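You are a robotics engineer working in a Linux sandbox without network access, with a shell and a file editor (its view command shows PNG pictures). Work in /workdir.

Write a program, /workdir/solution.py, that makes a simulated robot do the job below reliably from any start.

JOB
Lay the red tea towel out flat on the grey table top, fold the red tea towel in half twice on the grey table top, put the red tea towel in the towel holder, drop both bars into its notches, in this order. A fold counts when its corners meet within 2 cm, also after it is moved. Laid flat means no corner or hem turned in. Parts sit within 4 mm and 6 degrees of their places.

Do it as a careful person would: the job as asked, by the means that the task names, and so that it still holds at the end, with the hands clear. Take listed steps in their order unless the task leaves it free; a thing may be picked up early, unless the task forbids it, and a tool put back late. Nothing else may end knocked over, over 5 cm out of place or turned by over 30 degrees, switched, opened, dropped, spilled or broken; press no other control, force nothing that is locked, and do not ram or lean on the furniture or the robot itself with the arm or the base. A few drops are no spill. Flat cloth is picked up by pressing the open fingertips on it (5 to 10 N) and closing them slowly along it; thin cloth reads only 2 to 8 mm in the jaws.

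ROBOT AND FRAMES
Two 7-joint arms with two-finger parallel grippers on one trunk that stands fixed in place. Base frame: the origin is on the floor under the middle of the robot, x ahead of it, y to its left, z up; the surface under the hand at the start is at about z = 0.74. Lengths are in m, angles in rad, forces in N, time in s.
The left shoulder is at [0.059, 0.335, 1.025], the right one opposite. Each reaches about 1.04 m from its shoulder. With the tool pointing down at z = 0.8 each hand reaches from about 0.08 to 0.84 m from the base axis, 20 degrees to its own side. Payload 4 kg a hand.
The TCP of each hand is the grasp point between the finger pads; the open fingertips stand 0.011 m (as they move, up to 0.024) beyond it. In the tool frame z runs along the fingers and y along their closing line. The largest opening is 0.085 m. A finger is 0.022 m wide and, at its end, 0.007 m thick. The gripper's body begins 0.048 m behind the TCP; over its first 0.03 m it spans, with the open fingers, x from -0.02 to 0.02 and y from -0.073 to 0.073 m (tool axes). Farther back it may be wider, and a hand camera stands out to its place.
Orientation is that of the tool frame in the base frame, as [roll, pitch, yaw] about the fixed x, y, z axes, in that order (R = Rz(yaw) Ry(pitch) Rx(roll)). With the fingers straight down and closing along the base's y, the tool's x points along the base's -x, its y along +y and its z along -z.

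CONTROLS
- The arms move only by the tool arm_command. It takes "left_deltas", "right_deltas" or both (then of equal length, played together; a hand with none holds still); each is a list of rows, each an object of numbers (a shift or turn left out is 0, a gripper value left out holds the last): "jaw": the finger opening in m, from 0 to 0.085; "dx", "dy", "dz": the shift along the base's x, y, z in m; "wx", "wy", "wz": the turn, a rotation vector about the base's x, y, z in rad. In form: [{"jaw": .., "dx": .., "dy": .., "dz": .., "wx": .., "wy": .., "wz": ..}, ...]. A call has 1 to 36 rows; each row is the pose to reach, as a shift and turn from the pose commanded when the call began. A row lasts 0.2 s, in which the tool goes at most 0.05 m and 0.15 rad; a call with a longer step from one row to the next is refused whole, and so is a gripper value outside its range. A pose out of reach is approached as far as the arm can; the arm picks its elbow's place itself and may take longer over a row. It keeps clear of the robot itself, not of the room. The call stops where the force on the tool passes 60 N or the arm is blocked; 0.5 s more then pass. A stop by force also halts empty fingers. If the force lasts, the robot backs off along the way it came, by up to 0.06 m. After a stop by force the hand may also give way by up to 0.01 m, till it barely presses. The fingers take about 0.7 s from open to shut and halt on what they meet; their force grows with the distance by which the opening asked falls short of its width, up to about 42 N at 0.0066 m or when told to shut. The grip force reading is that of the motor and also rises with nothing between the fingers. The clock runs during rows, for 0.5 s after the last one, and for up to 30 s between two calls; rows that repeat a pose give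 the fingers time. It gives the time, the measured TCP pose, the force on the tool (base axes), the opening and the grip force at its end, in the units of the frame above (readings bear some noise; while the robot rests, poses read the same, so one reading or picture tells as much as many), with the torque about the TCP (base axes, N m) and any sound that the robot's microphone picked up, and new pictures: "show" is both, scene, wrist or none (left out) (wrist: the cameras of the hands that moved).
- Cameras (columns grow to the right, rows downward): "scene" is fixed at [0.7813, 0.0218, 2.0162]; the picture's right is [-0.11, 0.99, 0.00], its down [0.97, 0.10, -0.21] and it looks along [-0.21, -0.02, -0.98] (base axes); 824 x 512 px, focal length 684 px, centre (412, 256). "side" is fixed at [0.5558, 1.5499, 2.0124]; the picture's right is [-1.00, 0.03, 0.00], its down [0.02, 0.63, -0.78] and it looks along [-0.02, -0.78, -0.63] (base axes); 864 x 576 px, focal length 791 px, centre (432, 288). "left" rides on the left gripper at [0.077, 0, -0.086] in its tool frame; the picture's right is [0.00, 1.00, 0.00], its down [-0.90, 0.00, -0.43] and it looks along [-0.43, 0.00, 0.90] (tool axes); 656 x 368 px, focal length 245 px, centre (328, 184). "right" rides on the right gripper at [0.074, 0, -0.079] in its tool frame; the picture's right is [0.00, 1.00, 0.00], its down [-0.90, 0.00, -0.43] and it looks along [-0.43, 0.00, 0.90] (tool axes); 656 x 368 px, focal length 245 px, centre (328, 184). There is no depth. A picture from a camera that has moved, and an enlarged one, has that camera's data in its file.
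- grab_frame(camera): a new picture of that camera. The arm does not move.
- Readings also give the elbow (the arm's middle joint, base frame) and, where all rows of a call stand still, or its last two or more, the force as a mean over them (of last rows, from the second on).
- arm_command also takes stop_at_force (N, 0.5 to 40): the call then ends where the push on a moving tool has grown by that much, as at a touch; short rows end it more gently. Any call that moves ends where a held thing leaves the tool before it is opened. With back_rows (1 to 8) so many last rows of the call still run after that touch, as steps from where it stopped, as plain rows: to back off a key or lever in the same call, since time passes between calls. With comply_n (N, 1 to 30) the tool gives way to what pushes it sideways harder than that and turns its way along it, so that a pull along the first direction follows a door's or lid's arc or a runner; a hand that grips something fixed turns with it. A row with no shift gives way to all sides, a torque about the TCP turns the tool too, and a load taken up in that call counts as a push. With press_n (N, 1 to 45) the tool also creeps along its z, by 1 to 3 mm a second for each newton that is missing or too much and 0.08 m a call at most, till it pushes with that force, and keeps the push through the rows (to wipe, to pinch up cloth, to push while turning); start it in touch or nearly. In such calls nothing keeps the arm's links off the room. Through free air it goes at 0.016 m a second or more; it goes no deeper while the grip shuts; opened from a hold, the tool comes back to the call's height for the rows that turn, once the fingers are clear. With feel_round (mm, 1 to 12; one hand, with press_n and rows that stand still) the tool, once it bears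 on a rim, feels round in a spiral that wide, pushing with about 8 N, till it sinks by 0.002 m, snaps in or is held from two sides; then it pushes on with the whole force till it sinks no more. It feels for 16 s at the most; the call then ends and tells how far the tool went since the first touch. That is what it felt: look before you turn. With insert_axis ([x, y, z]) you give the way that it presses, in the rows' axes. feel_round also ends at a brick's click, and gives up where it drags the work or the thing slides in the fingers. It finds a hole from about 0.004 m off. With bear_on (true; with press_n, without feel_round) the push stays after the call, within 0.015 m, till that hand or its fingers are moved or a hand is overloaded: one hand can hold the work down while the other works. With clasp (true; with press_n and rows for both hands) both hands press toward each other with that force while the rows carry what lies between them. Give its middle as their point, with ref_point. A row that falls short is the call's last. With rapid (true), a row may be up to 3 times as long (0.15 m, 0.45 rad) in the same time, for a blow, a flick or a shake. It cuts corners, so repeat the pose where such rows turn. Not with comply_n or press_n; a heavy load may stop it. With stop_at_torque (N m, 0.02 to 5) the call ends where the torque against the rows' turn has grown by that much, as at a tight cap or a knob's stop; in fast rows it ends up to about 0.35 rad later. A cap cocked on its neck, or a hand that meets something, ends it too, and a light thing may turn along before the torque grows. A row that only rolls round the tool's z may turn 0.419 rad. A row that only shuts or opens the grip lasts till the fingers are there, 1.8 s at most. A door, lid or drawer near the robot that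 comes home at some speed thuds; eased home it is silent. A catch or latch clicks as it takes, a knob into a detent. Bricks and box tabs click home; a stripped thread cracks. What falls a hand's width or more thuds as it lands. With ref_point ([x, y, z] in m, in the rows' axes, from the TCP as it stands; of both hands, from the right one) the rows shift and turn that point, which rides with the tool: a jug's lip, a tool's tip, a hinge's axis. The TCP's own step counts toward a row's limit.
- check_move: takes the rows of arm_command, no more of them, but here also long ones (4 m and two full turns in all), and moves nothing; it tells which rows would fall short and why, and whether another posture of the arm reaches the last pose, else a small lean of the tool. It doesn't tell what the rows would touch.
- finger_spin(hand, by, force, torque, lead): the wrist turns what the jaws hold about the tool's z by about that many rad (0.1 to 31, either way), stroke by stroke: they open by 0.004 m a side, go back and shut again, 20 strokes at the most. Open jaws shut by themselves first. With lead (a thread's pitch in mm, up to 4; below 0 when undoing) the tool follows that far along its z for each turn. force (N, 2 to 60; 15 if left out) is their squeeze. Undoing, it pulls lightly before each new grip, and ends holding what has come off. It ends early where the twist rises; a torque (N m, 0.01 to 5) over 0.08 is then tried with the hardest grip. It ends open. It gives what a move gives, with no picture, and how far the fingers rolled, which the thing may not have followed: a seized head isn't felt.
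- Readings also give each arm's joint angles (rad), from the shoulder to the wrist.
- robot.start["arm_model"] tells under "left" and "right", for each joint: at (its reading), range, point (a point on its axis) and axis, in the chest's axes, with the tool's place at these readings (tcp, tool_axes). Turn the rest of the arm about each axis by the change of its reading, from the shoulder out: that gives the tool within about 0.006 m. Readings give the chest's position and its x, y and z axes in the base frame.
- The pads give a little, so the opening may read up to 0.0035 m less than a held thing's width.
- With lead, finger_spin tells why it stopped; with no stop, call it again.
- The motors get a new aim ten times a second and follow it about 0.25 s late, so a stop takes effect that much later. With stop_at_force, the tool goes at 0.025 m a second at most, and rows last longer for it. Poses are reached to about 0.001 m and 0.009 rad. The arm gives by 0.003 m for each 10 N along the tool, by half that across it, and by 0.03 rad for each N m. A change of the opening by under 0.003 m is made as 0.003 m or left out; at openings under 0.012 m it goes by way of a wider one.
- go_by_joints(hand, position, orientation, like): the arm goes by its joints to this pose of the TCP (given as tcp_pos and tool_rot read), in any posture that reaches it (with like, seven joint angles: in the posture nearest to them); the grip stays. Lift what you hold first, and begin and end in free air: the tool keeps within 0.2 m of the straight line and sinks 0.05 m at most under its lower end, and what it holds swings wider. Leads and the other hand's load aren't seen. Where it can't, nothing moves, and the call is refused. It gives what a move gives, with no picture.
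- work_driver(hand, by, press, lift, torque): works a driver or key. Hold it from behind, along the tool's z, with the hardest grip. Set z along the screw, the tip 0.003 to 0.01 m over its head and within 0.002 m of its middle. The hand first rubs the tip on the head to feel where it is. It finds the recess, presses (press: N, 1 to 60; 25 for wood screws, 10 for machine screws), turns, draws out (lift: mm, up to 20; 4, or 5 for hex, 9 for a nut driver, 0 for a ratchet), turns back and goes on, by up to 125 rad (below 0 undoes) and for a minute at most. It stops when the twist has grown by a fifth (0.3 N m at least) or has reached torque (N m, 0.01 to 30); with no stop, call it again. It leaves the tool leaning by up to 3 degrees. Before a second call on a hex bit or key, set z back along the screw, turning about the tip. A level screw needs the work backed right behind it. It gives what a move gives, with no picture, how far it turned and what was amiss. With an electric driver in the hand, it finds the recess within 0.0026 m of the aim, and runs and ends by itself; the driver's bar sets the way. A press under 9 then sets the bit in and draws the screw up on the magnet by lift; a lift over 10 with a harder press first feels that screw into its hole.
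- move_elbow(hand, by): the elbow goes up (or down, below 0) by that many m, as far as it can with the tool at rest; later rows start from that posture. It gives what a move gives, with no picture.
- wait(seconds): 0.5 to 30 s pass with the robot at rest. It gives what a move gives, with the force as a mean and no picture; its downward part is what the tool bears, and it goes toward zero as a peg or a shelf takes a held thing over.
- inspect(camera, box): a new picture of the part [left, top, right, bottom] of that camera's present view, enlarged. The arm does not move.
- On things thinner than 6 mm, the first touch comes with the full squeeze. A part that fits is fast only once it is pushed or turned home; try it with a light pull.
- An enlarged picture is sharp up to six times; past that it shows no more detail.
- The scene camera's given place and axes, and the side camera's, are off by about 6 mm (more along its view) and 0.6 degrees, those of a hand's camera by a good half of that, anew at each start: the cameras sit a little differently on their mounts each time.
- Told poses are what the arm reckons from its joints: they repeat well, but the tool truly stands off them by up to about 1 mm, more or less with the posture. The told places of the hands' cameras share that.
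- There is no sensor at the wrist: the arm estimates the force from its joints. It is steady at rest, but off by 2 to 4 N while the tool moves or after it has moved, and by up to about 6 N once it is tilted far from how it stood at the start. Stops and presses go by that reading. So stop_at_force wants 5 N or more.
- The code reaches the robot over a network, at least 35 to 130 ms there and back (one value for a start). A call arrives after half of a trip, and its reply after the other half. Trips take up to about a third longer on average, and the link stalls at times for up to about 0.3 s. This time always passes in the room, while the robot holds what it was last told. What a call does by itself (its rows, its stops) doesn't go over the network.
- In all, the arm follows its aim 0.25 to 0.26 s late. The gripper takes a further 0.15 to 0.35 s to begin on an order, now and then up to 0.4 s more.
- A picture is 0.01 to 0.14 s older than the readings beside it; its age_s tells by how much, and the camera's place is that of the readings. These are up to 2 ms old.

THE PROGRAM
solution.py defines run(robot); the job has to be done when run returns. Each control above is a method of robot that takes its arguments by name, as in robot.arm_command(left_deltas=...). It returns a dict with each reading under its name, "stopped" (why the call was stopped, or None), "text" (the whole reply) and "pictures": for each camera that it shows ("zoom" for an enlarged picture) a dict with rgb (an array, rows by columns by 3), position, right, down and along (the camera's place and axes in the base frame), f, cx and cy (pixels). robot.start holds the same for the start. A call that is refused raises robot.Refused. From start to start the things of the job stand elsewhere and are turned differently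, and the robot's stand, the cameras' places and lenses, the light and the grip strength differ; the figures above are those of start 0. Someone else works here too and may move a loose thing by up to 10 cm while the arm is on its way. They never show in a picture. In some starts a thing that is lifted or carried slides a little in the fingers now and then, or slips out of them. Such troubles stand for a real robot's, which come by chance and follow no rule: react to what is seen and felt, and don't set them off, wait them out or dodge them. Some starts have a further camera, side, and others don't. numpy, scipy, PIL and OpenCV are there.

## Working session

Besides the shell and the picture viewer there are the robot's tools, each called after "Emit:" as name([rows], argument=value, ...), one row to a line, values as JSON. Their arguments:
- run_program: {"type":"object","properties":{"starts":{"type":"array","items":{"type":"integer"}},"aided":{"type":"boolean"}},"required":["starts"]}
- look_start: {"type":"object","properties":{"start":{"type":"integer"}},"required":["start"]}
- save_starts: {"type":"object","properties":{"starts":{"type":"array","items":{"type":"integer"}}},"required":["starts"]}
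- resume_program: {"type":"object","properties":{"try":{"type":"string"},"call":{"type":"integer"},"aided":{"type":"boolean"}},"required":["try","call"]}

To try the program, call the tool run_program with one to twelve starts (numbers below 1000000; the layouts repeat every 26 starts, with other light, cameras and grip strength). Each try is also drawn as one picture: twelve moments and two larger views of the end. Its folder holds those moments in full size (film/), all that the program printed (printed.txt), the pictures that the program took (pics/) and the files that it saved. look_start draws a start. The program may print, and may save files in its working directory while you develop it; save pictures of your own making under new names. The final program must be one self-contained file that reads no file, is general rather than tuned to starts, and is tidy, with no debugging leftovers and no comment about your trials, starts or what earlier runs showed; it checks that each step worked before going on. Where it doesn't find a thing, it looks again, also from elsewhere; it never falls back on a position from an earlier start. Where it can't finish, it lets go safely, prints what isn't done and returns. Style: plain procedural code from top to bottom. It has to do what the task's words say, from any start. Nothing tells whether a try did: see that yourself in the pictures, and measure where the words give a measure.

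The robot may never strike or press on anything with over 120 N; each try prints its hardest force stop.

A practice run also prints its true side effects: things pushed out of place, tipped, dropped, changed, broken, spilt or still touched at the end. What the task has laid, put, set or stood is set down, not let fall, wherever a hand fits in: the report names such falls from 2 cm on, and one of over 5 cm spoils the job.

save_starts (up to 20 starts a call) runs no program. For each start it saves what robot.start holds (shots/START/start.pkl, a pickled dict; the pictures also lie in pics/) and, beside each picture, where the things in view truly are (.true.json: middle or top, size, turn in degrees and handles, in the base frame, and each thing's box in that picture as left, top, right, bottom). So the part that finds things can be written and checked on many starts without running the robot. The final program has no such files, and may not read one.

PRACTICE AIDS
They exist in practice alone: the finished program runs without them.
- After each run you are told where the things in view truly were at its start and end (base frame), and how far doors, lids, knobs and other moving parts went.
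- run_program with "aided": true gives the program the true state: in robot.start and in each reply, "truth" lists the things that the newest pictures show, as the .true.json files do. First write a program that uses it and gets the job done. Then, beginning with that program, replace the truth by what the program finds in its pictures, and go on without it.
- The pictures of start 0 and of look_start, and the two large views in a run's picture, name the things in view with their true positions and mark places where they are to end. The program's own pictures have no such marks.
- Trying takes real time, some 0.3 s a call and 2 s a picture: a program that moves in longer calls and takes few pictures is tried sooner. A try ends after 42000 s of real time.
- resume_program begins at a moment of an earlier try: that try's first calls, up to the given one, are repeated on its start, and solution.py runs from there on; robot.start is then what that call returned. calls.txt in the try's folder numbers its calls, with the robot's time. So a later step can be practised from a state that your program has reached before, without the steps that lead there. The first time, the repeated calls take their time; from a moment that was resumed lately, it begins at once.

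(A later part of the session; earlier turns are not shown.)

```bash
cd /workdir; cat core.py
```

```text
import math

import cv2
import numpy as np
from scipy import ndimage, optimize
from scipy.spatial.transform import Rotation

HANDS = ("left", "right")
OTHER = {"left": "right", "right": "left"}
SIDE = {"left": 1.0, "right": -1.0}
SHOULDER = {"left": np.array([0.06, 0.333, 1.025]), "right": np.array([0.06, -0.333, 1.025])}
UPPER_ARM, FOREARM, ARM_RADIUS, WRIST_TO_TIP, TCP_TO_TIP = 0.4208, 0.3143, 0.048, 0.3335, 0.024
HAND_BALLS = np.array([[0, -0.02, -0.02, 0.02], [0, 0.02, -0.02, 0.02], [0, -0.045, -0.075, 0.027], [0, 0.045, -0.075, 0.027],
                       [0, 0, -0.12, 0.04], [0, 0, -0.17, 0.042], [0, 0, -0.22, 0.045], [0, 0, -0.275, 0.046], [0.076, 0, -0.12, 0.023],
                       [0.047, -0.025, -0.18, 0.026], [0.047, 0.025, -0.18, 0.026], [-0.046, 0, -0.128, 0.027]])
CAMERA = np.array([0.076, 0.0, -0.107])
DOWN = np.diag([-1.0, 1.0, -1.0])
UP = np.array([0.0, 0.0, 1.0])
TOP, TABLE = 0.74, (0.69, 0.998)
LONG, SHORT, FIRM = 0.50, 0.345, 0.0016
HOLDER, RIM, NOTCH_AT, NOTCH_FLOOR = np.array([0.252, 0.332]), 0.029, 0.07, 0.046
BAR, SHAFT, CAP, CARRY = 0.28, 0.014, 0.022, 0.09
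EVERYWHERE = (np.array([0.15, -1.1]), np.array([1.15, 0.7]))
S = {"mount": {hand: np.zeros(6) for hand in HANDS}, "calibrated": False, "wall": -2.0, "swing": dict.fromkeys(HANDS, 0.0)}


class Trouble(Exception):
    """The job cannot go on."""


class Retry(Exception):
    """A step went wrong and has to begin again with a new look."""


# ---------------------------------------------------------------- geometry

def norm(v):
    return float(np.linalg.norm(v))


def unit(v):
    v = np.asarray(v, float)
    return v / (norm(v) + 1e-12)


def along(angle):
    return np.array([np.cos(angle), np.sin(angle)])


def heading(v):
    return math.atan2(v[1], v[0])


def across(v):
    return np.array([-v[1], v[0]])


def wrap(angle, period=2 * math.pi):
    return (angle + period / 2) % period - period / 2


def at(xy, height):
    """The point that lies so high over the table top."""
    return np.array([xy[0], xy[1], TOP + height])


def turn(vector):
    return cv2.Rodrigues(np.asarray(vector, float))[0]


def turn_vector(matrix):
    return Rotation.from_matrix(matrix).as_rotvec()


def tool_axes(yaw, lean):
    """Fingers down, turned by yaw (0: camera toward the robot), then leant so that they point along lean."""
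    return turn([lean[1], -lean[0], 0.0]) @ turn([0.0, 0.0, yaw]) @ DOWN


# ---------------------------------------------------------------- reach

def posture(hand, tip, axes):
    """Shoulder-to-wrist distance and wrist bend, with the elbow up."""
    z = axes[:, 2]
    wrist = tip - WRIST_TO_TIP * z - SHOULDER[hand]
    span = norm(wrist)
    rise = math.acos(np.clip((UPPER_ARM ** 2 + span ** 2 - FOREARM ** 2) / (2 * UPPER_ARM * span), -1, 1))
    out = wrist / span
    elbow = UPPER_ARM * (math.cos(rise) * out + math.sin(rise) * unit(UP - out[2] * out))
    return span, math.acos(np.clip(unit(wrist - elbow) @ z, -1, 1))


def reach_lean(hand, tip, lean=(0.0, 0.0), way=None, most=1.6):
    """The lean nearest to the wished one, changed along way, with which the arm reaches tip; None if none does."""
    outward = unit((tip - SHOULDER[hand])[:2])
    way = outward if way is None else way * np.sign(way @ outward + 1e-9)
    lean = np.asarray(lean, float)
    sign = -1.0 if posture(hand, tip, tool_axes(0.0, lean))[0] < 0.275 else 1.0
    for extra in np.arange(0.0, most, 0.02):
        span, bend = posture(hand, tip, tool_axes(0.0, lean + sign * extra * way))
        if 0.275 <= span <= 0.712 and bend <= 1.9:
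            return lean + sign * extra * way
    return None


def yaw_room(hand, tip, yaw):
    """How far the last joint stays from its ends."""
    return math.pi - abs(yaw - heading(tip - SHOULDER[hand]) - math.pi)


def pick_yaw(hand, tip, closing, near=None, then=()):
    """A yaw that shuts the fingers along closing and leaves room for the later (tip, turn) pairs."""
    near = S[hand]["yaw"] if near is None else near
    first = wrap(heading(closing) - math.pi / 2, math.pi)

    def cost(yaw):
        room = min([yaw_room(hand, tip, yaw)] + [yaw_room(hand, p, yaw + by) for p, by in then])
        return abs(yaw - near) + 40 * max(0.0, 0.3 - room)

    return min((first + k * math.pi for k in range(-1, 4)), key=cost)


# ---------------------------------------------------------------- the arms' postures

def joints_of(hand):
    return np.array(S["now"][hand + "_joint angles"], float)


def arm_at(hand, joints):
    """The places of the arm's joints and of its TCP, the tool's axes, and how the tool follows each joint."""
    model, rotation, shift = S["arms"][hand], np.eye(3), np.array(S["now"]["chest position"], float)
    points, axes = [], []
    for point, axis, angle in zip(model["point"], model["axis"], joints - model["at"]):
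        points.append(rotation @ point + shift)
        axes.append(rotation @ axis)
        rotation = turn(axes[-1] * angle) @ rotation
        shift = points[-1] - rotation @ point
    points, axes = np.array(points + [rotation @ model["tcp"] + shift]), np.array(axes)
    return points, rotation @ np.transpose(model["tool_axes"]), np.hstack([np.cross(axes, points[-1] - points[:-1]), axes]).T


def follow(hand, joints, state):
    """The joint angles that the arm takes for a hand state: it turns its joints as little as it can."""
    aim = tool_axes(state["yaw"], state["lean"])
    for _ in range(2):
        points, axes, slopes = arm_at(hand, joints)
        error = np.r_[state["tip"] - TCP_TO_TIP * aim[:, 2] - points[-1], turn_vector(aim @ axes.T)]
        joints = joints + slopes.T @ np.linalg.solve(slopes @ slopes.T + 1e-4 * np.eye(6), error)
    return joints


def forecast(hand, joints, path):
    return np.array([joints := follow(hand, joints, state) for state in path])


def wall_gap(hand, course):
    """How near the elbow comes to the wall along the table's right edge."""
    return min(arm_at(hand, joints)[0][3, 1] for joints in course) - ARM_RADIUS - S["wall"]


def strain(hand, course):
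    """How far the arm comes too near the wall or its joints' ends, or is left with its elbow aside; 0 if all is easy."""
    low, high = np.transpose(S["arms"][hand]["range"])
    ends = max(0.0, 0.07 - np.min([course - low, high - course]))
    return 40 * max(0.0, 0.045 - wall_gap(hand, course)) + 10 * ends + max(0.0, abs(course[-1, 2] - S["swing"][hand]) - 0.6)


def set_elbow(hand, path):
    """Swings the elbow, with the hand where it is, to the place from which the path is easiest; in small steps if it holds something."""
    choices = {0: joints_of(hand)}
    for sense in (1, -1):
        joints, swing = choices[0], sense * np.eye(7)[2]
        for step in range(1, 22):
            idle = np.linalg.svd(arm_at(hand, joints)[2])[2][-1]
            swing = idle * np.sign(idle @ swing)
            choices[sense * step] = joints = follow(hand, joints + 0.1 * swing, S[hand])

    def cost(step):
        course = forecast(hand, choices[step], [S[hand]] + path[::-2][::-1])
        aside = np.abs(course[:, 2] - S["swing"][hand])
        return strain(hand, course) + 0.2 * (aside.mean() + aside[-1]) + 0.005 * abs(step)

    best, now = min(range(-21, 22, 3), key=cost), S["now"]
    for step in range(best, 0, -np.sign(best) * (3 if holds(hand) else 12) or 1)[::-1]:
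        try:
            note(S["robot"].go_by_joints(hand=hand, position=now[hand + "_tcp_pos"], orientation=now[hand + "_tool_rot"], like=choices[step].tolist()))
        except S["robot"].Refused as why:
            log("   elbow refused", str(why)[:150])
            return
        log("   elbow", hand, choices[0][2], choices[step][2], joints_of(hand)[2], round(S["now"]["time_s"] - now["time_s"], 1), S["now"]["stopped"])


def clearance(joints):
    """The least gap between the two hands and arms."""
    balls = []
    for hand in HANDS:
        points, axes, _ = arm_at(hand, joints[hand])
        arm = np.vstack([np.linspace(points[5], points[3], 7), np.linspace(points[3], points[1], 8)])
        balls.append((np.vstack([points[-1] + (HAND_BALLS[:, :3] + TCP_TO_TIP * UP) @ axes.T, arm]), np.r_[HAND_BALLS[:, 3], [ARM_RADIUS] * len(arm)]))
    (p, r), (q, s) = balls
    return float(np.min(np.linalg.norm(p[:, None] - q, axis=2) - r[:, None] - s))


def prepare(paths):
    """Sets the elbows of hands in free air for their paths, and makes sure that the arms meet neither the wall nor each other."""
    count = len(next(iter(paths.values())))
    courses = {hand: np.tile(joints_of(hand), (count + 1, 1)) for hand in HANDS}
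    for hand, path in paths.items():
        courses[hand] = forecast(hand, joints_of(hand), [S[hand]] + path)
        if S[hand]["tip"][2] > TOP + 0.075 and strain(hand, courses[hand][1:]) > (0.4 if holds(hand) else 0.0):
            set_elbow(hand, path)
            courses[hand] = forecast(hand, joints_of(hand), [S[hand]] + path)
        watch(hand, courses[hand])
        if wall_gap(hand, courses[hand]) < min(0.008, wall_gap(hand, courses[hand][:1]) - 0.003):
            raise Retry("an elbow would meet the wall")
    gaps = [clearance({hand: courses[hand][i] for hand in HANDS}) for i in range(count + 1)]
    if min(gaps) < 0.03: log("   tight", min(gaps), int(np.argmin(gaps)), count)
    if min(gaps) < min(0.005, gaps[0] - 0.003):
        raise Retry("the arms would meet")


# ---------------------------------------------------------------- moving

def note(reply, zoomed=None):
    """Keeps the newest readings, and corrects the hand cameras' pictures by what is known of their mounts."""
    if "left_tcp_pos" in reply:
        S["now"] = reply
    pics = reply.get("pictures") or {}
    for name, hand in (("left", "left"), ("right", "right"), ("zoom", zoomed)):
        if name in pics and hand in HANDS:
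            pics[name] = {**remounted(pics[name], S["mount"][hand]), "jaw": width(hand)}
    if "truth" in reply:
        S["truth"] = reply["truth"]
    return reply


def tool_pose(hand):
    now = S["now"]
    return np.array(now[hand + "_tcp_pos"], float), Rotation.from_euler("xyz", now[hand + "_tool_rot"]).as_matrix()


def tip_of(hand):
    tcp, axes = tool_pose(hand)
    return tcp + TCP_TO_TIP * axes[:, 2]


def width(hand):
    return S["now"][hand + "_width"]


def holds(hand):
    return S[hand]["jaw"] == 0.0 and width(hand) > 0.0007


def read_hand(hand):
    """Takes the hand's place, yaw and lean from the readings; the yaw's winding comes from the last joint."""
    axes = tool_pose(hand)[1]
    lean = unit(axes[:2, 2]) * math.acos(np.clip(-axes[2, 2], -1, 1))
    yaw = heading(tool_axes(0.0, lean).T @ axes[:, 1] * [-1, 1, 1]) - math.pi / 2
    about = heading(tip_of(hand) - SHOULDER[hand]) + math.pi - SIDE[hand] * joints_of(hand)[6]
    about = S[hand]["yaw"] if hand in S else about
    S[hand] = {"tip": tip_of(hand), "yaw": about + wrap(yaw - about), "lean": lean, "jaw": S.get(hand, {}).get("jaw")}


def play(paths, **options):
    """Plays lists of hand states, one for each row, in as many calls as it takes."""
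    count = len(next(iter(paths.values())))
    prepare(paths)
    size = math.ceil(count / math.ceil(count / 36))
    for first in range(0, count, size):
        rows = {}
        for hand, path in paths.items():
            tcp, axes = tool_pose(hand)
            rows[hand + "_deltas"] = []
            for state in path[first:first + size]:
                aim = tool_axes(state["yaw"], state["lean"])
                step = np.r_[state["tip"] - TCP_TO_TIP * aim[:, 2] - tcp, turn_vector(aim @ axes.T)]
                row = dict(zip(("dx", "dy", "dz", "wx", "wy", "wz"), map(float, step)))
                if state["jaw"] is not None:
                    row["jaw"] = float(state["jaw"])
                rows[hand + "_deltas"].append(row)
        last = first + size >= count
        reply = note(S["robot"].arm_command(**rows, **{k: v for k, v in options.items() if last or k != "show"}))
        missed = 0.0
        trace(rows, options)
        for hand, path in paths.items():
            S[hand] = dict(path[min(first + size, count) - 1])
            miss = norm(tip_of(hand) - S[hand]["tip"])
            if miss > 0.008 or reply["stopped"]:
                log("   off", hand, round(miss, 4), (reply["stopped"] or "")[:60], [x[:400] for x in reply["text"].split("\n") if "short" in x])
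            missed = max(missed, miss)
            read_hand(hand)
        if reply["stopped"] and "stop_at_force" in options and "left the tool" not in reply["stopped"]:
            break
        if reply["stopped"] or missed > 0.05:
            raise Retry(reply["stopped"] or "a hand fell short of its goal")
    return reply


def between(hand, a, b, part):
    state = {k: a[k] + (b[k] - a[k]) * part for k in ("tip", "yaw", "lean")}
    lean = reach_lean(hand, state["tip"], state["lean"])
    state["lean"] = state["lean"] if lean is None else lean
    state["jaw"] = b["jaw"]
    return state


def row_load(a, b, speed):
    """The step from one hand state to the next, as a part of what one row may hold."""
    ra, rb = tool_axes(a["yaw"], a["lean"]), tool_axes(b["yaw"], b["lean"])
    shift = norm(b["tip"] - a["tip"] - TCP_TO_TIP * (rb[:, 2] - ra[:, 2]))
    return max(shift / (0.2 * speed), norm(turn_vector(rb @ ra.T)) / 0.14)


def move(goals, speed=0.23, hold=0, **options):
    """Moves the hands together through their lists of goals (tip, yaw, lean, jaw; what is left out stays)."""
    goals = {h: g if isinstance(g, list) else [g] for h, g in goals.items()}
    ends = {h: dict(S[h]) for h in goals}
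    paths = {h: [dict(S[h])] for h in goals}
    for leg in range(max(len(g) for g in goals.values())):
        starts = ends
        ends = {h: {**starts[h], **(g[leg] if leg < len(g) else {})} for h, g in goals.items()}
        for end in ends.values():
            end["tip"], end["lean"] = np.asarray(end["tip"], float), np.asarray(end["lean"], float)
        parts = np.linspace(0.0, 1.0, 13)
        fine = {h: [paths[h][-1]] + [between(h, starts[h], ends[h], p) for p in parts[1:]] for h in goals}
        loads = np.max([[row_load(a, b, speed) for a, b in zip(f, f[1:])] for f in fine.values()], axis=0)
        total = np.r_[0.0, np.cumsum(loads + 1e-6)]
        for place in np.interp(np.linspace(0.0, total[-1], math.ceil(total[-1]) + 1)[1:], total, range(13)):
            i = min(int(place), 11)
            for h, f in fine.items():
                state = {k: f[i][k] + (f[i + 1][k] - f[i][k]) * (place - i) for k in ("tip", "yaw", "lean")}
                paths[h].append({**state, "jaw": ends[h]["jaw"]})
    return play({h: p[1:] + [p[-1]] * hold for h, p in paths.items()}, **options)


# ---------------------------------------------------------------- seeing

def project(pic, points):
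    d = np.asarray(points, float) - pic["position"]
    depth = np.maximum(d @ pic["along"], 1e-6)
    return np.stack([pic["cx"] + pic["f"] * (d @ pic["right"]) / depth, pic["cy"] + pic["f"] * (d @ pic["down"]) / depth], -1)


def on_plane(pic, pixels, z):
    px = np.asarray(pixels, float)
    ray = pic["along"] + ((px[..., :1] - pic["cx"]) * pic["right"] + (px[..., 1:] - pic["cy"]) * pic["down"]) / pic["f"]
    return pic["position"] + ray * (z - pic["position"][2]) / ray[..., 2:]


def remounted(pic, fix):
    """The picture with its camera shifted and turned a little, both in the camera's own axes."""
    axes = np.array([pic["right"], pic["down"], pic["along"]], float)
    return {**pic, "position": pic["position"] + fix[:3] @ axes, **dict(zip(("right", "down", "along"), turn(fix[3:]) @ axes))}


def grab(camera):
    return note(S["robot"].grab_frame(camera=camera))["pictures"][camera]


def enlarged(hand, pic, points):
    """A new, enlarged picture of the part of pic that holds the points."""
    px, size = project(pic, points), pic["rgb"].shape[1::-1]
    box = np.r_[np.clip(px.min(0), 0, np.subtract(size, 60)), np.clip(px.max(0), 60, size)]
    return note(S["robot"].inspect(camera=hand, box=[int(v) for v in box]), hand)["pictures"]["zoom"]


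def over(hand, xy, yaw, height, ahead=0.17):
    """The goal at which the hand's camera is so high over the table and sees xy a little ahead, leaning round it for reach."""
    outward = unit(xy - SHOULDER[hand][:2])
    for angle in sorted(np.arange(-0.5, 0.9, 0.02), key=abs):
        axes = tool_axes(yaw, angle * outward)
        ray = axes @ [-ahead, 0.0, 1.0]
        tip = at(xy, 0.0) + ray * height / ray[2] - axes @ CAMERA
        span, bend = posture(hand, tip, axes)
        if 0.28 <= span <= 0.708 and bend <= 1.88:
            return {"tip": tip, "yaw": yaw, "lean": angle * outward}
    raise Retry("a place to be looked at is out of reach")


def look(goals):
    """Moves the hands to their goals and gives their cameras' pictures."""
    reply = move(goals, hold=1, show="wrist")
    return {h: reply["pictures"][h] if h in reply["pictures"] else grab(h) for h in goals}


def disc(radius):
    return cv2.getStructuringElement(cv2.MORPH_ELLIPSE, (2 * radius + 1, 2 * radius + 1))


def sample(pic, points):
    """The picture's colours at a grid of points, and which of them it shows clear of the hand's own fingers."""
    px = (project(pic, points) - 0.5).astype(np.float32)
    rows, cols = pic["rgb"].shape[:2]
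    shown = (px[..., 0] > 0) & (px[..., 0] < cols - 1) & (px[..., 1] > 0) & (px[..., 1] < rows - 1)
    if "jaw" in pic:
        u, v = np.abs(px[..., 0] - pic["cx"]) / pic["f"], (px[..., 1] - pic["cy"]) / pic["f"]
        gap = 4.0 * pic["jaw"]
        shown &= (v < 0.11) | (u > 0.12 + gap + 1.25 * (v - 0.11)) | ((u < gap - 0.05) & (v < 0.55))
    return cv2.remap(np.asarray(pic["rgb"], np.float32), px[..., 0], px[..., 1], cv2.INTER_LINEAR), shown


def from_above(pic, low, high, height, cell):
    """The picture redrawn on a level plane (rows along x, columns along y), and where it has something to show."""
    x, y = np.meshgrid(np.arange(low[0], high[0], cell), np.arange(low[1], high[1], cell), indexing="ij")
    return sample(pic, np.stack([x, y, np.full_like(x, TOP + height)], -1))


def tints(rgb, shown):
    """Redness, yellowness and brightness as logarithms, each against the grey of the table."""
    r, g, b = np.moveaxis(np.log(rgb + 6.0), -1, 0)
    red, yellow, light = r - g, g - b, g
    grey = shown & (red < 0.24) & (yellow < 0.3) & (light > np.percentile(light[shown], 90) - 0.7)
    if grey.sum() < 50:
        grey = shown
    return [c - np.median(c[grey]) for c in (red, yellow, light)]


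def cloth_view(pics, low, high, height=0.002, cell=0.001):
    """The towel seen from above in one or more pictures: its mask, its outline, and where nothing is known."""
    best = None
    for pic in pics:
        rgb, shown = from_above(pic, low, high, height, cell)
        if shown.sum() < 500:
            continue
        red, yellow, light = tints(cv2.GaussianBlur(rgb, (0, 0), 0.8), shown)
        dark = ((light < -0.8) & (red < 0.25)).astype(np.uint8)
        dark = cv2.dilate(cv2.morphologyEx(dark, cv2.MORPH_OPEN, disc(9)), disc(5))
        x, y = np.ogrid[low[0]:high[0]:cell, low[1]:high[1]:cell]
        range_ = np.sqrt((x - pic["position"][0]) ** 2 + (y - pic["position"][1]) ** 2 + (pic["position"][2] - TOP) ** 2)
        layer = np.dstack([np.where(shown & (dark == 0), 1.0 / range_, 0.0), red, yellow, light, rgb])
        best = layer if best is None else np.where(layer[..., :1] > best[..., :1], layer, best)
    if best is None:
        return None
    known, red, yellow, light = best[..., 0] > 0, best[..., 1], best[..., 2], best[..., 3]
    strong = (known & (red > 0.5) & (yellow < 0.3 * red)).astype(np.uint8)
    strong = cv2.morphologyEx(strong, cv2.MORPH_OPEN, disc(2))
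    pale = known & (red > 0.085) & (yellow < 0.6 * red + 0.06) & (cv2.dilate(strong, disc(13)) > 0)
    mask = cv2.morphologyEx(((strong > 0) | pale).astype(np.uint8), cv2.MORPH_OPEN, disc(1))
    mask = cv2.morphologyEx(np.pad(mask, 14), cv2.MORPH_CLOSE, disc(13))[14:-14, 14:-14].copy()
    contours = cv2.findContours(mask, cv2.RETR_EXTERNAL, cv2.CHAIN_APPROX_NONE)[0]
    contour = max(contours, key=cv2.contourArea, default=None)
    if contour is None or cv2.contourArea(contour) * cell ** 2 < 0.0006:
        return None
    mask = cv2.drawContours(np.zeros_like(mask), [contour], -1, 1, -1)
    cells = contour[:, 0, ::-1]
    edge = cv2.erode(np.pad(known, 1).astype(np.uint8), disc(5))[1:-1, 1:-1][cells[:, 0], cells[:, 1]] > 0
    ring = ndimage.gaussian_filter1d(cells * cell + low, 1.5, axis=0, mode="wrap")
    run = np.r_[0.0, np.cumsum(np.linalg.norm(np.diff(ring, axis=0), axis=1))]
    even = np.arange(0.0, run[-1], 0.001)
    outline = np.stack([np.interp(even, run, ring[:, k]) for k in (0, 1)], -1)
    free = np.interp(even, run, edge.astype(float)) > 0.99
    if np.sum(outline[:, 0] * np.roll(outline[:, 1], -1) - outline[:, 1] * np.roll(outline[:, 0], -1)) < 0:
        outline, free = outline[::-1], free[::-1]
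    return {"mask": mask, "known": known, "outline": outline, "free": free, "low": np.array(low), "cell": cell, "rgb": best[..., 4:],
            "red": red, "area": mask.sum() * cell ** 2, "middle": np.array(ndimage.center_of_mass(mask)) * cell + low}


def fit_line(points):
    """A point, the direction from the first point to the last, and the scatter about the line."""
    middle = points.mean(0)
    way = np.linalg.svd(points - middle, full_matrices=False)[2][0]
    way = way * np.sign(way @ (points[-1] - points[0]) + 1e-12)
    return middle, way, float(np.std((points - middle) @ across(way)))


def crossing(p, u, q, v):
    return p + u * ((q - p) @ across(v)) / (u @ across(v) + 1e-12)


def straight_run(view, index, step):
    """How many outline points on from index, in the sense of step, stay on one straight line."""
    line = view["outline"]
    points = line[(index + step * np.arange(8, min(640, len(line) // 2))) % len(line)]
    run = 0
    for n in range(12, len(points), 4):
        chord = unit(points[n] - points[0])
        if np.abs((points[:n] - points[0]) @ across(chord)).max() > 0.003 + 0.000018 * n:
            break
        run = n
    return run + 8


def weave_match(view, xy, way, radius=0.033):
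    """How the checks round xy run: the size of the number tells how plainly, its real part how well along and across way."""
    i, j = np.round((xy - view["low"]) / view["cell"]).astype(int)
    r = int(radius / view["cell"])
    box = np.s_[max(i - r, 0):max(i + r, 2), max(j - r, 0):max(j + r, 2)]
    inside = cv2.erode(view["mask"] & view["known"], disc(3))[box]
    if inside.sum() < 200:
        return 0j
    dx, dy = np.gradient(cv2.GaussianBlur(view["red"][box], (0, 0), 1.5))
    weight = (dx ** 2 + dy ** 2) * inside
    return np.sum(weight * np.exp(4j * (np.arctan2(dy, dx) - heading(way)))) / (weight.sum() + 1e-9)


def find_tips(view):
    """The pointed places of the outline, each with its two edges and whether it is a flat corner of the towel."""
    line, count = view["outline"], len(view["outline"])
    ahead, behind = np.roll(line, -22, 0) - line, line - np.roll(line, 22, 0)
    bend = np.arctan2(behind[:, 0] * ahead[:, 1] - behind[:, 1] * ahead[:, 0], np.sum(ahead * behind, 1))
    tips = []
    for i in np.flatnonzero((bend > 0.7) & (bend == ndimage.maximum_filter1d(bend, 41, mode="wrap"))):
        if not view["free"][(i + np.arange(-20, 21)) % count].all():
            continue
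        runs = [straight_run(view, i, s) for s in (1, -1)]
        (p, u, su), (q, v, sv) = (fit_line(line[(i + s * np.arange(8, np.clip(n - 10, 50, 80))) % count]) for s, n in zip((1, -1), runs))
        angle = math.acos(np.clip(u @ v, -1, 1))
        point = crossing(p, u, q, v) if 0.9 < angle < 2.3 else line[i]
        blunt = float(np.min(np.linalg.norm(line - point, axis=1)))
        point = point if blunt < 0.012 else line[i]
        inward = unit(unit(p - line[i]) + unit(q - line[i]))
        weave = weave_match(view, point + 0.05 * inward, along(heading(inward) + math.pi / 4))
        around = point + 0.08 * along(np.linspace(0.0, 2 * math.pi, 72, endpoint=False)).T
        bulk = 4 * np.mean(ndimage.map_coordinates(view["mask"], ((around - view["low"]) / view["cell"]).T, order=0))
        tips.append({"point": point, "inward": inward, "edges": (u, v), "angle": angle, "blunt": blunt, "weave": weave.real, "plain": abs(weave), "bulk": bulk,
                     "runs": [n * 0.001 for n in runs], "ends": [line[(i + s * n) % count] for s, n in zip((1, -1), runs)],
                     "clean": abs(angle - math.pi / 2) < 0.27 and blunt < 0.01 and max(su, sv) < 0.0017 and weave.real > 0.42})
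    return tips
```

```bash
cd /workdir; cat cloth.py
```

```text
# ---------------------------------------------------------------- handling cloth

def finger_short(jaw):
    """How far the open fingertips stay behind the place of the shut ones."""
    return 0.013 * (jaw / 0.085) ** 2.3


def level_lean(hand, xy, yaw):
    """A lean about the closing line that reaches xy, so that both fingertips meet the table together."""
    return reach_lean(hand, at(xy, 0.0), way=along(yaw), most=0.5)


def level_yaw(hand, xy, closing, **choice):
    """The yaw for a pinch along closing, turned as little as the reach asks."""
    for by in sorted(np.arange(-1.5, 1.51, 0.1), key=abs):
        yaw = pick_yaw(hand, at(xy, 0.0), along(heading(closing) + by), **choice)
        if level_lean(hand, xy, yaw) is not None:
            return yaw
    return pick_yaw(hand, at(xy, 0.0), across(xy - SHOULDER[hand][:2]), **choice)


def side_yaw(hand):
    """The yaw at which the hand's camera stands toward the other hand."""
    return math.pi - SIDE[hand] * math.pi / 2


def zone_view(pics, height=0.002):
    table = S["table"]
    return cloth_view(pics, np.array([table["near"] - 0.03, table["middle"] - 0.42]), np.array([table["far"], table["left"] + 0.03]), height)


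def survey_pictures(x=None):
    """Looks at the free part of the table with both hands' cameras."""
    table = S["table"]
    x = table["front"] + 0.13 if x is None else x
    return list(look({h: {**over(h, np.array([x, table["middle"] + SIDE[h] * 0.16]), side_yaw(h), 0.47), "jaw": 0.085} for h in HANDS}).values())


def survey():
    pics = survey_pictures()
    view = zone_view(pics)
    show("survey", view, find_tips(view) if view else (), pics=pics); st("survey")
    return view and {**view, "pics": pics}


def close_look(aims):
    """Looks closely at a tip with each hand, (tip, yaw) for each, and gives the tips as seen from there."""
    pics = look({h: {**over(h, t["point"] + 0.02 * t["inward"], yaw, 0.225, 0.24), "jaw": 0.07} for h, (t, yaw) in aims.items()})
    found = {}
    for hand, (tip, _) in aims.items():
        view = cloth_view([pics[hand]], tip["point"] - 0.14, tip["point"] + 0.14)
        tips = find_tips(view) if view else []
        show("close" + hand[0], view, tips, pics=[pics[hand]])
        tips = [t for t in tips if norm(t["point"] - tip["point"]) < 0.035 and t["inward"] @ tip["inward"] > 0.5]
        if tips:
            found[hand] = min(tips, key=lambda t: norm(t["point"] - tip["point"]))
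        elif view is not None and np.min(np.linalg.norm(view["outline"][view["free"]] - tip["point"], axis=1), initial=1.0) < 0.012:
            found[hand] = tip
        else:
            raise Retry("the towel is not where it was")
    return found


def find_mount(pics, xy):
    """The shift and turn of a hand's camera at which its pictures of the spread towel round xy agree best."""
    x, y = np.meshgrid(*(np.arange(c - 0.18, c + 0.18, 0.003) for c in xy), indexing="ij")
    grid = np.stack([x, y, np.full_like(x, TOP + 0.002)], -1)
    doubt, fix = np.array([0.004, 0.004, 0.012, 0.006, 0.006, 0.006]), np.zeros(6)

    def misfit(fix, blur, shown=None):
        rgb, seen = map(np.array, zip(*(sample(remounted(pic, fix * doubt), grid) for pic in pics)))
        shown = ndimage.binary_erosion(seen, np.ones((1, 4 * blur + 1, 4 * blur + 1))) if shown is None else shown
        red = ndimage.gaussian_filter(np.log((rgb[..., 0] + 6) / (rgb[..., 1] + 6)), (0, blur, blur))
        return (red - (red * shown).sum(0) / np.maximum(shown.sum(0), 1))[shown], shown

    for blur in (4, 4, 4, 3, 3, 2, 2, 1, 1, 1, 1):
        error, shown = misfit(fix, blur)
        slopes = np.array([(misfit(fix + 0.1 * step, blur, shown)[0] - error) / 0.1 for step in np.eye(6)])
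        weighted = slopes / (error.var() + error ** 2) / (60 * blur ** 2)
        fix = fix - np.linalg.solve(weighted @ slopes.T + np.eye(6), weighted @ error + fix)
    log("mount", (fix * doubt).round(4).tolist(), float(error.std()))
    return fix * doubt if np.abs(fix).max() < 4 else np.zeros(6)


def calibrate(view):
    """Finds how the hands' cameras sit on their mounts, from pictures of the spread towel at several yaws and heights."""
    spots = {h: view["middle"] + [0.0, SIDE[h] * 0.16] for h in HANDS}
    shots = [look({h: over(h, spots[h], side_yaw(h) + SIDE[h] * by, height, 0.2) for h in HANDS})
             for by, height in ((0.0, 0.26), (math.pi / 2, 0.3), (math.pi, 0.26), (math.pi, 0.44), (math.pi / 2, 0.44))]
    pickle.dump((shots, view["pics"], spots), open("calib.pkl", "wb"))
    S["mount"] = {h: find_mount([shot[h] for shot in shots] + [pic], spots[h]) for h, pic in zip(HANDS, view["pics"])}
    S["calibrated"] = True


def edge_from(view, origin, way, band=0.03):
    """How far the outline lies from origin along way."""
    line = view["outline"] - origin
    far = line @ way
    far = far[(np.abs(line @ across(way)) < band) & (far > 0)]
    return float(np.median(far)) if len(far) else 0.0


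def outline_box(view, way):
    """The rectangle that fits the outline, its length about along way, and how far the outline falls short of it or spills over it."""
    angle = math.radians(cv2.minAreaRect(view["outline"].astype(np.float32))[2])
    way, middle = along(heading(way) + wrap(angle - heading(way), math.pi / 2)), view["middle"]
    for _ in range(3):
        ahead, behind = (edge_from(view, middle, s * way, 0.06) for s in (1, -1))
        length, middle = ahead + behind, middle + way * (ahead - behind) / 2
        cuts = [middle + s * way * 0.33 * length for s in (1, -1)]
        sides = np.array([[edge_from(view, cut, s * across(way), 0.12 * length) for s in (1, -1)] for cut in cuts])
        cuts = [cut + across(way) * (left - right) / 2 for cut, (left, right) in zip(cuts, sides)]
        middle, way, breadth = np.mean(cuts, 0), unit(cuts[0] - cuts[1]), sides.sum() / 2
    own = (view["outline"] - middle) @ np.array([way, across(way)]).T
    out = np.max(np.abs(own) - [length / 2, breadth / 2], axis=1)
    blunt = [np.min(np.linalg.norm(own - [u * length / 2, v * breadth / 2], axis=1)) for u in (-1, 1) for v in (-1, 1)]
    box = {"middle": middle, "way": way, "length": length, "breadth": breadth, "short": max(-out.min(), 0.7 * max(blunt)), "spill": out.max()}
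    log("box", middle, round(math.degrees(heading(way)), 1), *(round(float(box[k]), 4) for k in ("length", "breadth", "short", "spill")), np.array(blunt), np.ptp(own, axis=0), "free", float(view["free"].mean()))
    return box


def measure(view, height):
    """Looks at both ends of the spread towel from close above; gives the rectangle that fits it."""
    box = outline_box(view, [0.0, 1.0])
    by = heading(box["way"]) - math.pi / 2
    pics = look({h: over(h, box["middle"] + SIDE[h] * box["way"] * 0.2, side_yaw(h) + by, 0.27, 0.2) for h in HANDS})
    pics = view["pics"] + list(pics.values())
    view = zone_view(pics, height)
    if view is None:
        raise Retry("the towel is not where it was")
    show("measure", view, pics=pics); log("gaps", gaps())
    return outline_box(view, box["way"])


def pinch(jobs, push=7, outer=-0.012, leans=None):
    """Presses open fingers down, the outer one so far inside the cloth's edge, and shuts them. A job is (edge, inward, depth, yaw)."""
    goals, paths = {}, {}
    for hand, (edge, inward, depth, yaw) in jobs.items():
        gap = depth - outer
        closing = across(along(yaw)) * np.sign(across(along(yaw)) @ inward)
        xy = edge + inward * depth - closing * gap / 2
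        lean = reach_lean(hand, at(xy, 0.0), leans[hand] if leans else (0.0, 0.0), way=along(yaw), most=0.5)
        lean = reach_lean(hand, at(xy, 0.0)) if lean is None else lean
        if lean is None:
            raise Retry("out of reach")
        low = 0.007 - finger_short(gap) + 0.011 * math.sin(norm(lean))
        goals[hand] = [{"tip": at(xy, 0.06), "yaw": yaw, "lean": lean, "jaw": gap}, {"tip": at(xy, 0.018)}, {"tip": at(xy, low)}]
        paths[hand] = [{"jaw": gap * k, "shift": np.r_[closing * gap * (1 - k) / 2, 0.0]} for k in [1.0] * 5 + list(np.linspace(1, 0, 8)[1:]) + [0.0]]
    move(goals, speed=0.18)
    play({h: [{**S[h], "jaw": row["jaw"], "tip": S[h]["tip"] + row["shift"]} for row in path] for h, path in paths.items()}, press_n=push)
    for h in jobs: jaws(h, "shut")
    st("shut")
    return all(width(hand) > FIRM for hand in jobs)


def check_hold(*hands):
    for hand in hands:
        if not holds(hand):
            raise Retry("the %s hand is empty" % hand)


def let_go(hands=HANDS, jaw=0.04):
    """Opens the hands where they are and lifts them clear."""
    move({h: [{"jaw": jaw}, {}, {}, {}, {"tip": at(S[h]["tip"], max(0.1, S[h]["tip"][2] - TOP))}] for h in hands})


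def put_down():
    """Draws whatever cloth still hangs from the hands well onto the table, and lets go."""
    hands = [h for h in HANDS if holds(h) and S[h]["tip"][2] > TOP + 0.05]
    if len(hands) == 1:
        hand, table = hands[0], S["table"]
        move({OTHER[hand]: [{"jaw": 0.04}, {"tip": S[OTHER[hand]]["tip"] + [0.0, -SIDE[hand] * 0.1, 0.08]}, park(OTHER[hand], table["middle"])]})
        move({hand: [{"tip": at([table["front"] + x, table["middle"]], z), "lean": (0.0, 0.0)} for x, z in ((0.1, 0.55), (0.2, 0.2), (0.3, 0.04))]})
    elif hands:
        shift = at([S["table"]["front"] + 0.25, S["table"]["middle"]], 0.04) - (S["left"]["tip"] + S["right"]["tip"]) / 2
        move({h: [{"tip": S[h]["tip"] + shift * [0.5, 1.0, 0.0]}, {"tip": S[h]["tip"] + shift}] for h in HANDS})
    let_go()


def pull_taut(most):
    """Draws the hands apart along y until the cloth pulls; gives the span."""
    span = abs(S["left"]["tip"][1] - S["right"]["tip"][1])
    if most > span:
        move({h: {"tip": S[h]["tip"] + [0.0, SIDE[h] * (most - span) / 2, 0.0]} for h in HANDS}, speed=0.025, stop_at_force=5)
    check_hold(*HANDS)
    return norm(tip_of("left") - tip_of("right"))


def pair(x, height, span, y=None, **more):
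    """Goals for two hands that hold a line along y."""
    y = S["table"]["middle"] if y is None else y
    return {h: {"tip": at([x, y + SIDE[h] * span / 2], height), **more} for h in HANDS}


def together(*pairs):
    return {h: [p[h] for p in pairs] for h in HANDS}


def tip_yaw(hand, tip):
    """The yaw that pinches a tip so that the cloth will face the other hand at yaw pi, and how far reach turns it aside."""
    middle = heading(at(tip["point"], 0.0) - SHOULDER[hand]) + math.pi
    for by in sorted(np.arange(-3.1, 3.11, 0.1), key=abs):
        yaw = middle + wrap(heading(tip["inward"]) - SIDE[hand] * math.pi / 2 + by - middle)
        if abs(yaw - middle) < math.pi - 0.25 and level_lean(hand, tip["point"], yaw) is not None:
            return yaw, abs(by)
    return middle, math.pi


def take_tip(hand, tip):
    """Pinches a tip of the towel along its middle line."""
    for depth in (0.04, 0.046, 0.052):
        tip = close_look({hand: (tip, tip_yaw(hand, tip)[0])})[hand]
        if pinch({hand: (tip["point"], tip["inward"], depth, tip_yaw(hand, tip)[0])}):
            return
        log("weak tip")
        let_go([hand])
    raise Retry("a tip of the towel cannot be pinched")


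def park(hand, y):
    """The goal where a hand waits while the other one works round y."""
    y = SIDE[hand] * max(SIDE[hand] * y + 0.33, 0.1)
    return {"tip": at([S["table"]["front"] + 0.02, y], 0.25), "lean": (0.0, 0.0), "yaw": math.pi}


def draw_in(span, length, end, low=0.01, y=None):
    """Lets the held cloth hang beyond the table's near edge and draws it in over that edge, until the hands are at x = end."""
    near = S["table"]["near"]
    legs = [pair(x, z, span, y) for x, z in ((near - 0.04, length + 0.04), (near - 0.04, max(0.08, length - 0.13)), (near + 0.04, 0.065),
                                               (near + 0.13, max(low, 0.028)), (end - 0.01, max(low, 0.016)), (end, low))]
    for leg in legs:
        for hand in HANDS:
            leg[hand]["lean"] = (0.0, 0.0)
    move(together(*legs[:2]), speed=0.2); st("over")
    check_hold(*HANDS)
    move(together(*legs[2:]), speed=0.17)
    check_hold(*HANDS); st("laid")


def take_lowest(holder):
    """Hangs the towel from one hand, draws it in over the table's edge and takes its free end with the other hand."""
    near, middle = S["table"]["near"], S["table"]["middle"]
    taker, side = OTHER[holder], SIDE[holder]
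    y = np.clip(0.0, middle - 0.15, middle + 0.15)
    move({holder: [{"tip": at(S[holder]["tip"], 0.2), "lean": (0.0, 0.0)}, {"tip": at([near + 0.12, y], 0.6), "yaw": side_yaw(holder)}],
          taker: park(taker, y)})
    check_hold(holder); st("hang")
    move({holder: [{"tip": at([max(near - 0.07, 0.19), y], height)} for height in (0.6, 0.4)]}, speed=0.2); st("over")
    spot = np.array([near + 0.12, y + side * 0.03])
    reply = move({holder: [{"tip": at([near + 0.1, y + side * 0.03], 0.3)}, {"tip": at([near + 0.43, y + side * 0.15], 0.3)}, {}],
                  taker: [{}, {"yaw": side_yaw(holder), "jaw": 0.06}, over(taker, spot, side_yaw(holder), 0.307)]}, speed=0.2, show="wrist")
    check_hold(holder); st("strip")
    view = zone_view([reply["pictures"][taker]])
    tips = find_tips(view) if view else []
    show("strip", view, tips, pics=[reply["pictures"][taker]])
    if not tips:
        raise Retry("no free end")
    take_tip(taker, max(tips, key=lambda t: norm(t["point"] - S[holder]["tip"][:2]) + 0.04 * t["clean"]))


def stretch(lifter, height, slack, most):
    """Raises both hands with the cloth between them and pulls it taut; gives the span."""
    hang = pair(S["table"]["near"] + 0.08, height, slack, lean=(0.0, 0.0), yaw=math.pi)
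    move({lifter: [{"tip": at(S[lifter]["tip"], 0.08)}, hang[lifter]], OTHER[lifter]: [{}, hang[OTHER[lifter]]]})
    return pull_taut(most) - 0.007


def lay_diagonal(lifter):
    """Lays the towel down doubled along the line between the hands. Gives the hand at which the upper layer's long hem ends."""
    table = S["table"]
    span = stretch(lifter, 0.33, 0.4, 0.6)
    log("diagonal span", span); st("taut")
    end = max(table["near"] + 0.33, 0.62)
    draw_in(span, 0.29, end, 0.045, table["middle"] + 0.015)
    if span < 0.5:
        return None
    pics = [grab(hand) for hand in HANDS]
    view = zone_view(pics)
    spots = [np.array([end - x, table["middle"] + 0.015 + y]) for x in (0.06, 0.1) for y in (-0.1, -0.05, 0.0, 0.05, 0.1)]
    twist = sum(weave_match(view, spot, [0.0, 1.0]) for spot in spots) if view else 0j
    show("twist", view, marks=spots, pics=pics); log("twist", twist)
    return "left" if twist.imag < 0 else "right"


def hand_over(hand):
    """Sets one hand's end of the towel down and lifts that hand."""
    move({hand: {"tip": at(S[hand]["tip"][:2] - [0.0, SIDE[hand] * 0.025], 0.014)}}, speed=0.1)
    let_go([hand])


def take_peak(hand):
    """Takes the corner of the upper layer that lies on this hand's side; False if no flat corner is there."""
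    held = S[OTHER[hand]]["tip"][:2]
    spot = held + [-0.26, SIDE[hand] * 0.39]
    yaw = side_yaw(OTHER[hand])
    pic = look({hand: {**over(hand, spot, yaw, 0.357), "jaw": 0.07}})[hand]
    view = zone_view([pic])
    tips = find_tips(view) if view else []
    show("peak", view, tips, pics=[pic])
    tips = [t for t in tips if norm(t["point"] - spot) < 0.1 and t["angle"] < 2.0 and t["weave"] > 0.3]
    if tips:
        take_tip(hand, max(tips, key=lambda t: norm(t["point"] - held)))
    return bool(tips)


def open_out(view, tips):
    """Finds a diagonal by letting the towel hang, goes on from there to a long hem, and lays the towel down from that."""
    def merit(choice):
        hand, tip = choice
        return (0.5 * tip["clean"] + tip["plain"] - tip["bulk"] + 4 * norm(tip["point"] - view["middle"]) + 1.5 * tip["point"][0]
                - 0.7 * tip_yaw(hand, tip)[1] - norm(tip["point"] - SHOULDER[hand][:2]))

    holder, tip = max(((h, t) for h in HANDS for t in tips), key=merit)
    move({OTHER[holder]: park(OTHER[holder], tip["point"][1])})
    take_tip(holder, tip)
    for _ in range(3):
        take_lowest(holder)
        keeper = lay_diagonal(OTHER[holder])
        holder = keeper or OTHER[holder]
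        hand_over(OTHER[holder])
        if keeper and take_peak(OTHER[holder]):
            span = stretch(OTHER[holder], 0.39, 0.38, LONG)
            log("hem span", span); st("taut")
            draw_in(span, SHORT, S["table"]["front"] + SHORT - 0.015, 0.014)
            break
    let_go()


def long_hems(view, tips):
    """The pairs of corners, the left one first, that a straight long hem joins."""
    pairs = []
    for a, b in zip(tips, tips[1:] + tips[:1]):
        a, b = sorted((a, b), key=lambda t: -t["point"][1])
        way = unit(a["point"] - b["point"])
        hem = np.linspace(a["point"], b["point"], 12)
        straight = all(np.min(np.linalg.norm(view["outline"] - p, axis=1)) < 0.045 for p in hem)
        square = all(1.2 < t["angle"] < 2.05 and t["weave"] > 0.3 for t in (a, b))
        if straight and square and way[1] > 0.75 and LONG - 0.06 < norm(a["point"] - b["point"]) < LONG + 0.025:
            pairs.append((a, b))
    return pairs


def lay_from_hem(ends, deeper):
    """Takes a long hem by its corners, lets the towel hang from it, and draws it in over the table's edge."""
    way = unit(ends[0]["point"] - ends[1]["point"])
    inward = across(way) * np.sign(across(way) @ ends[0]["inward"])
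    yaws = {h: side_yaw(h) + heading(way) - math.pi / 2 for h in HANDS}
    tips = close_look({h: (t, yaws[h]) for h, t in zip(HANDS, ends)})
    if not pinch({h: (t["point"] - SIDE[h] * 0.014 * way, inward, 0.033 + deeper, yaws[h]) for h, t in tips.items()}):
        let_go()
        return False
    span = norm(S["left"]["tip"] - S["right"]["tip"])
    hang = pair(S["table"]["near"] + 0.08, SHORT + 0.04, span - 0.004)
    for hand in HANDS:
        hang[hand].update(yaw=side_yaw(hand), lean=(0.0, 0.0))
    move(together({h: {"tip": at(S[h]["tip"], 0.06)} for h in HANDS}, hang))
    check_hold(*HANDS)
    draw_in(span - 0.002, SHORT, S["table"]["front"] + SHORT - 0.02, 0.008)
    if inward[0] > 0:
        move({h: [{"jaw": 0.04, "tip": S[h]["tip"] + [0.018, 0.0, 0.0]}, {}, {}, {}, {"tip": S[h]["tip"] + [0.055, 0.0, 0.0]}] for h in HANDS}, speed=0.08)
    let_go()
    return True


def is_flat(box):
    return box["length"] > LONG - 0.016 and box["breadth"] > SHORT + 0.003 and box["short"] < 0.012 and box["spill"] < 0.012


def lay_flat():
    """Works on the towel until it lies flat with its long hems along y; gives the rectangle that fits it."""
    lays = misses = 0
    for _ in range(P["tries"]):
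        try:
            view = survey()
            if view is None:
                raise Trouble("the towel is not found")
            spread = view["area"] / (LONG * SHORT)
            log("spread", spread)
            if spread > 0.8 and not S["calibrated"]:
                calibrate(view)
                continue
            if spread > 0.92 and lays >= 2 and is_flat(box := measure(view, 0.002)):
                return box
            tips = find_tips(view)
            hems = long_hems(view, tips)
            log("hems", [(a["point"].round(3).tolist(), b["point"].round(3).tolist()) for a, b in hems])
            if hems and misses < 3 and lays < (5 if spread > 0.8 else 1):
                laid = lay_from_hem(min(hems, key=lambda e: e[0]["point"][0] + e[1]["point"][0]), 0.004 * misses)
                lays, misses = (lays + 1, 0) if laid else (lays, misses + 1)
            else:
                lays = misses = 0
                open_out(view, tips)
        except Retry as why:
            log("again:", why)
            lays = 0
            put_down()
    raise Trouble("the towel does not lie flat")
```

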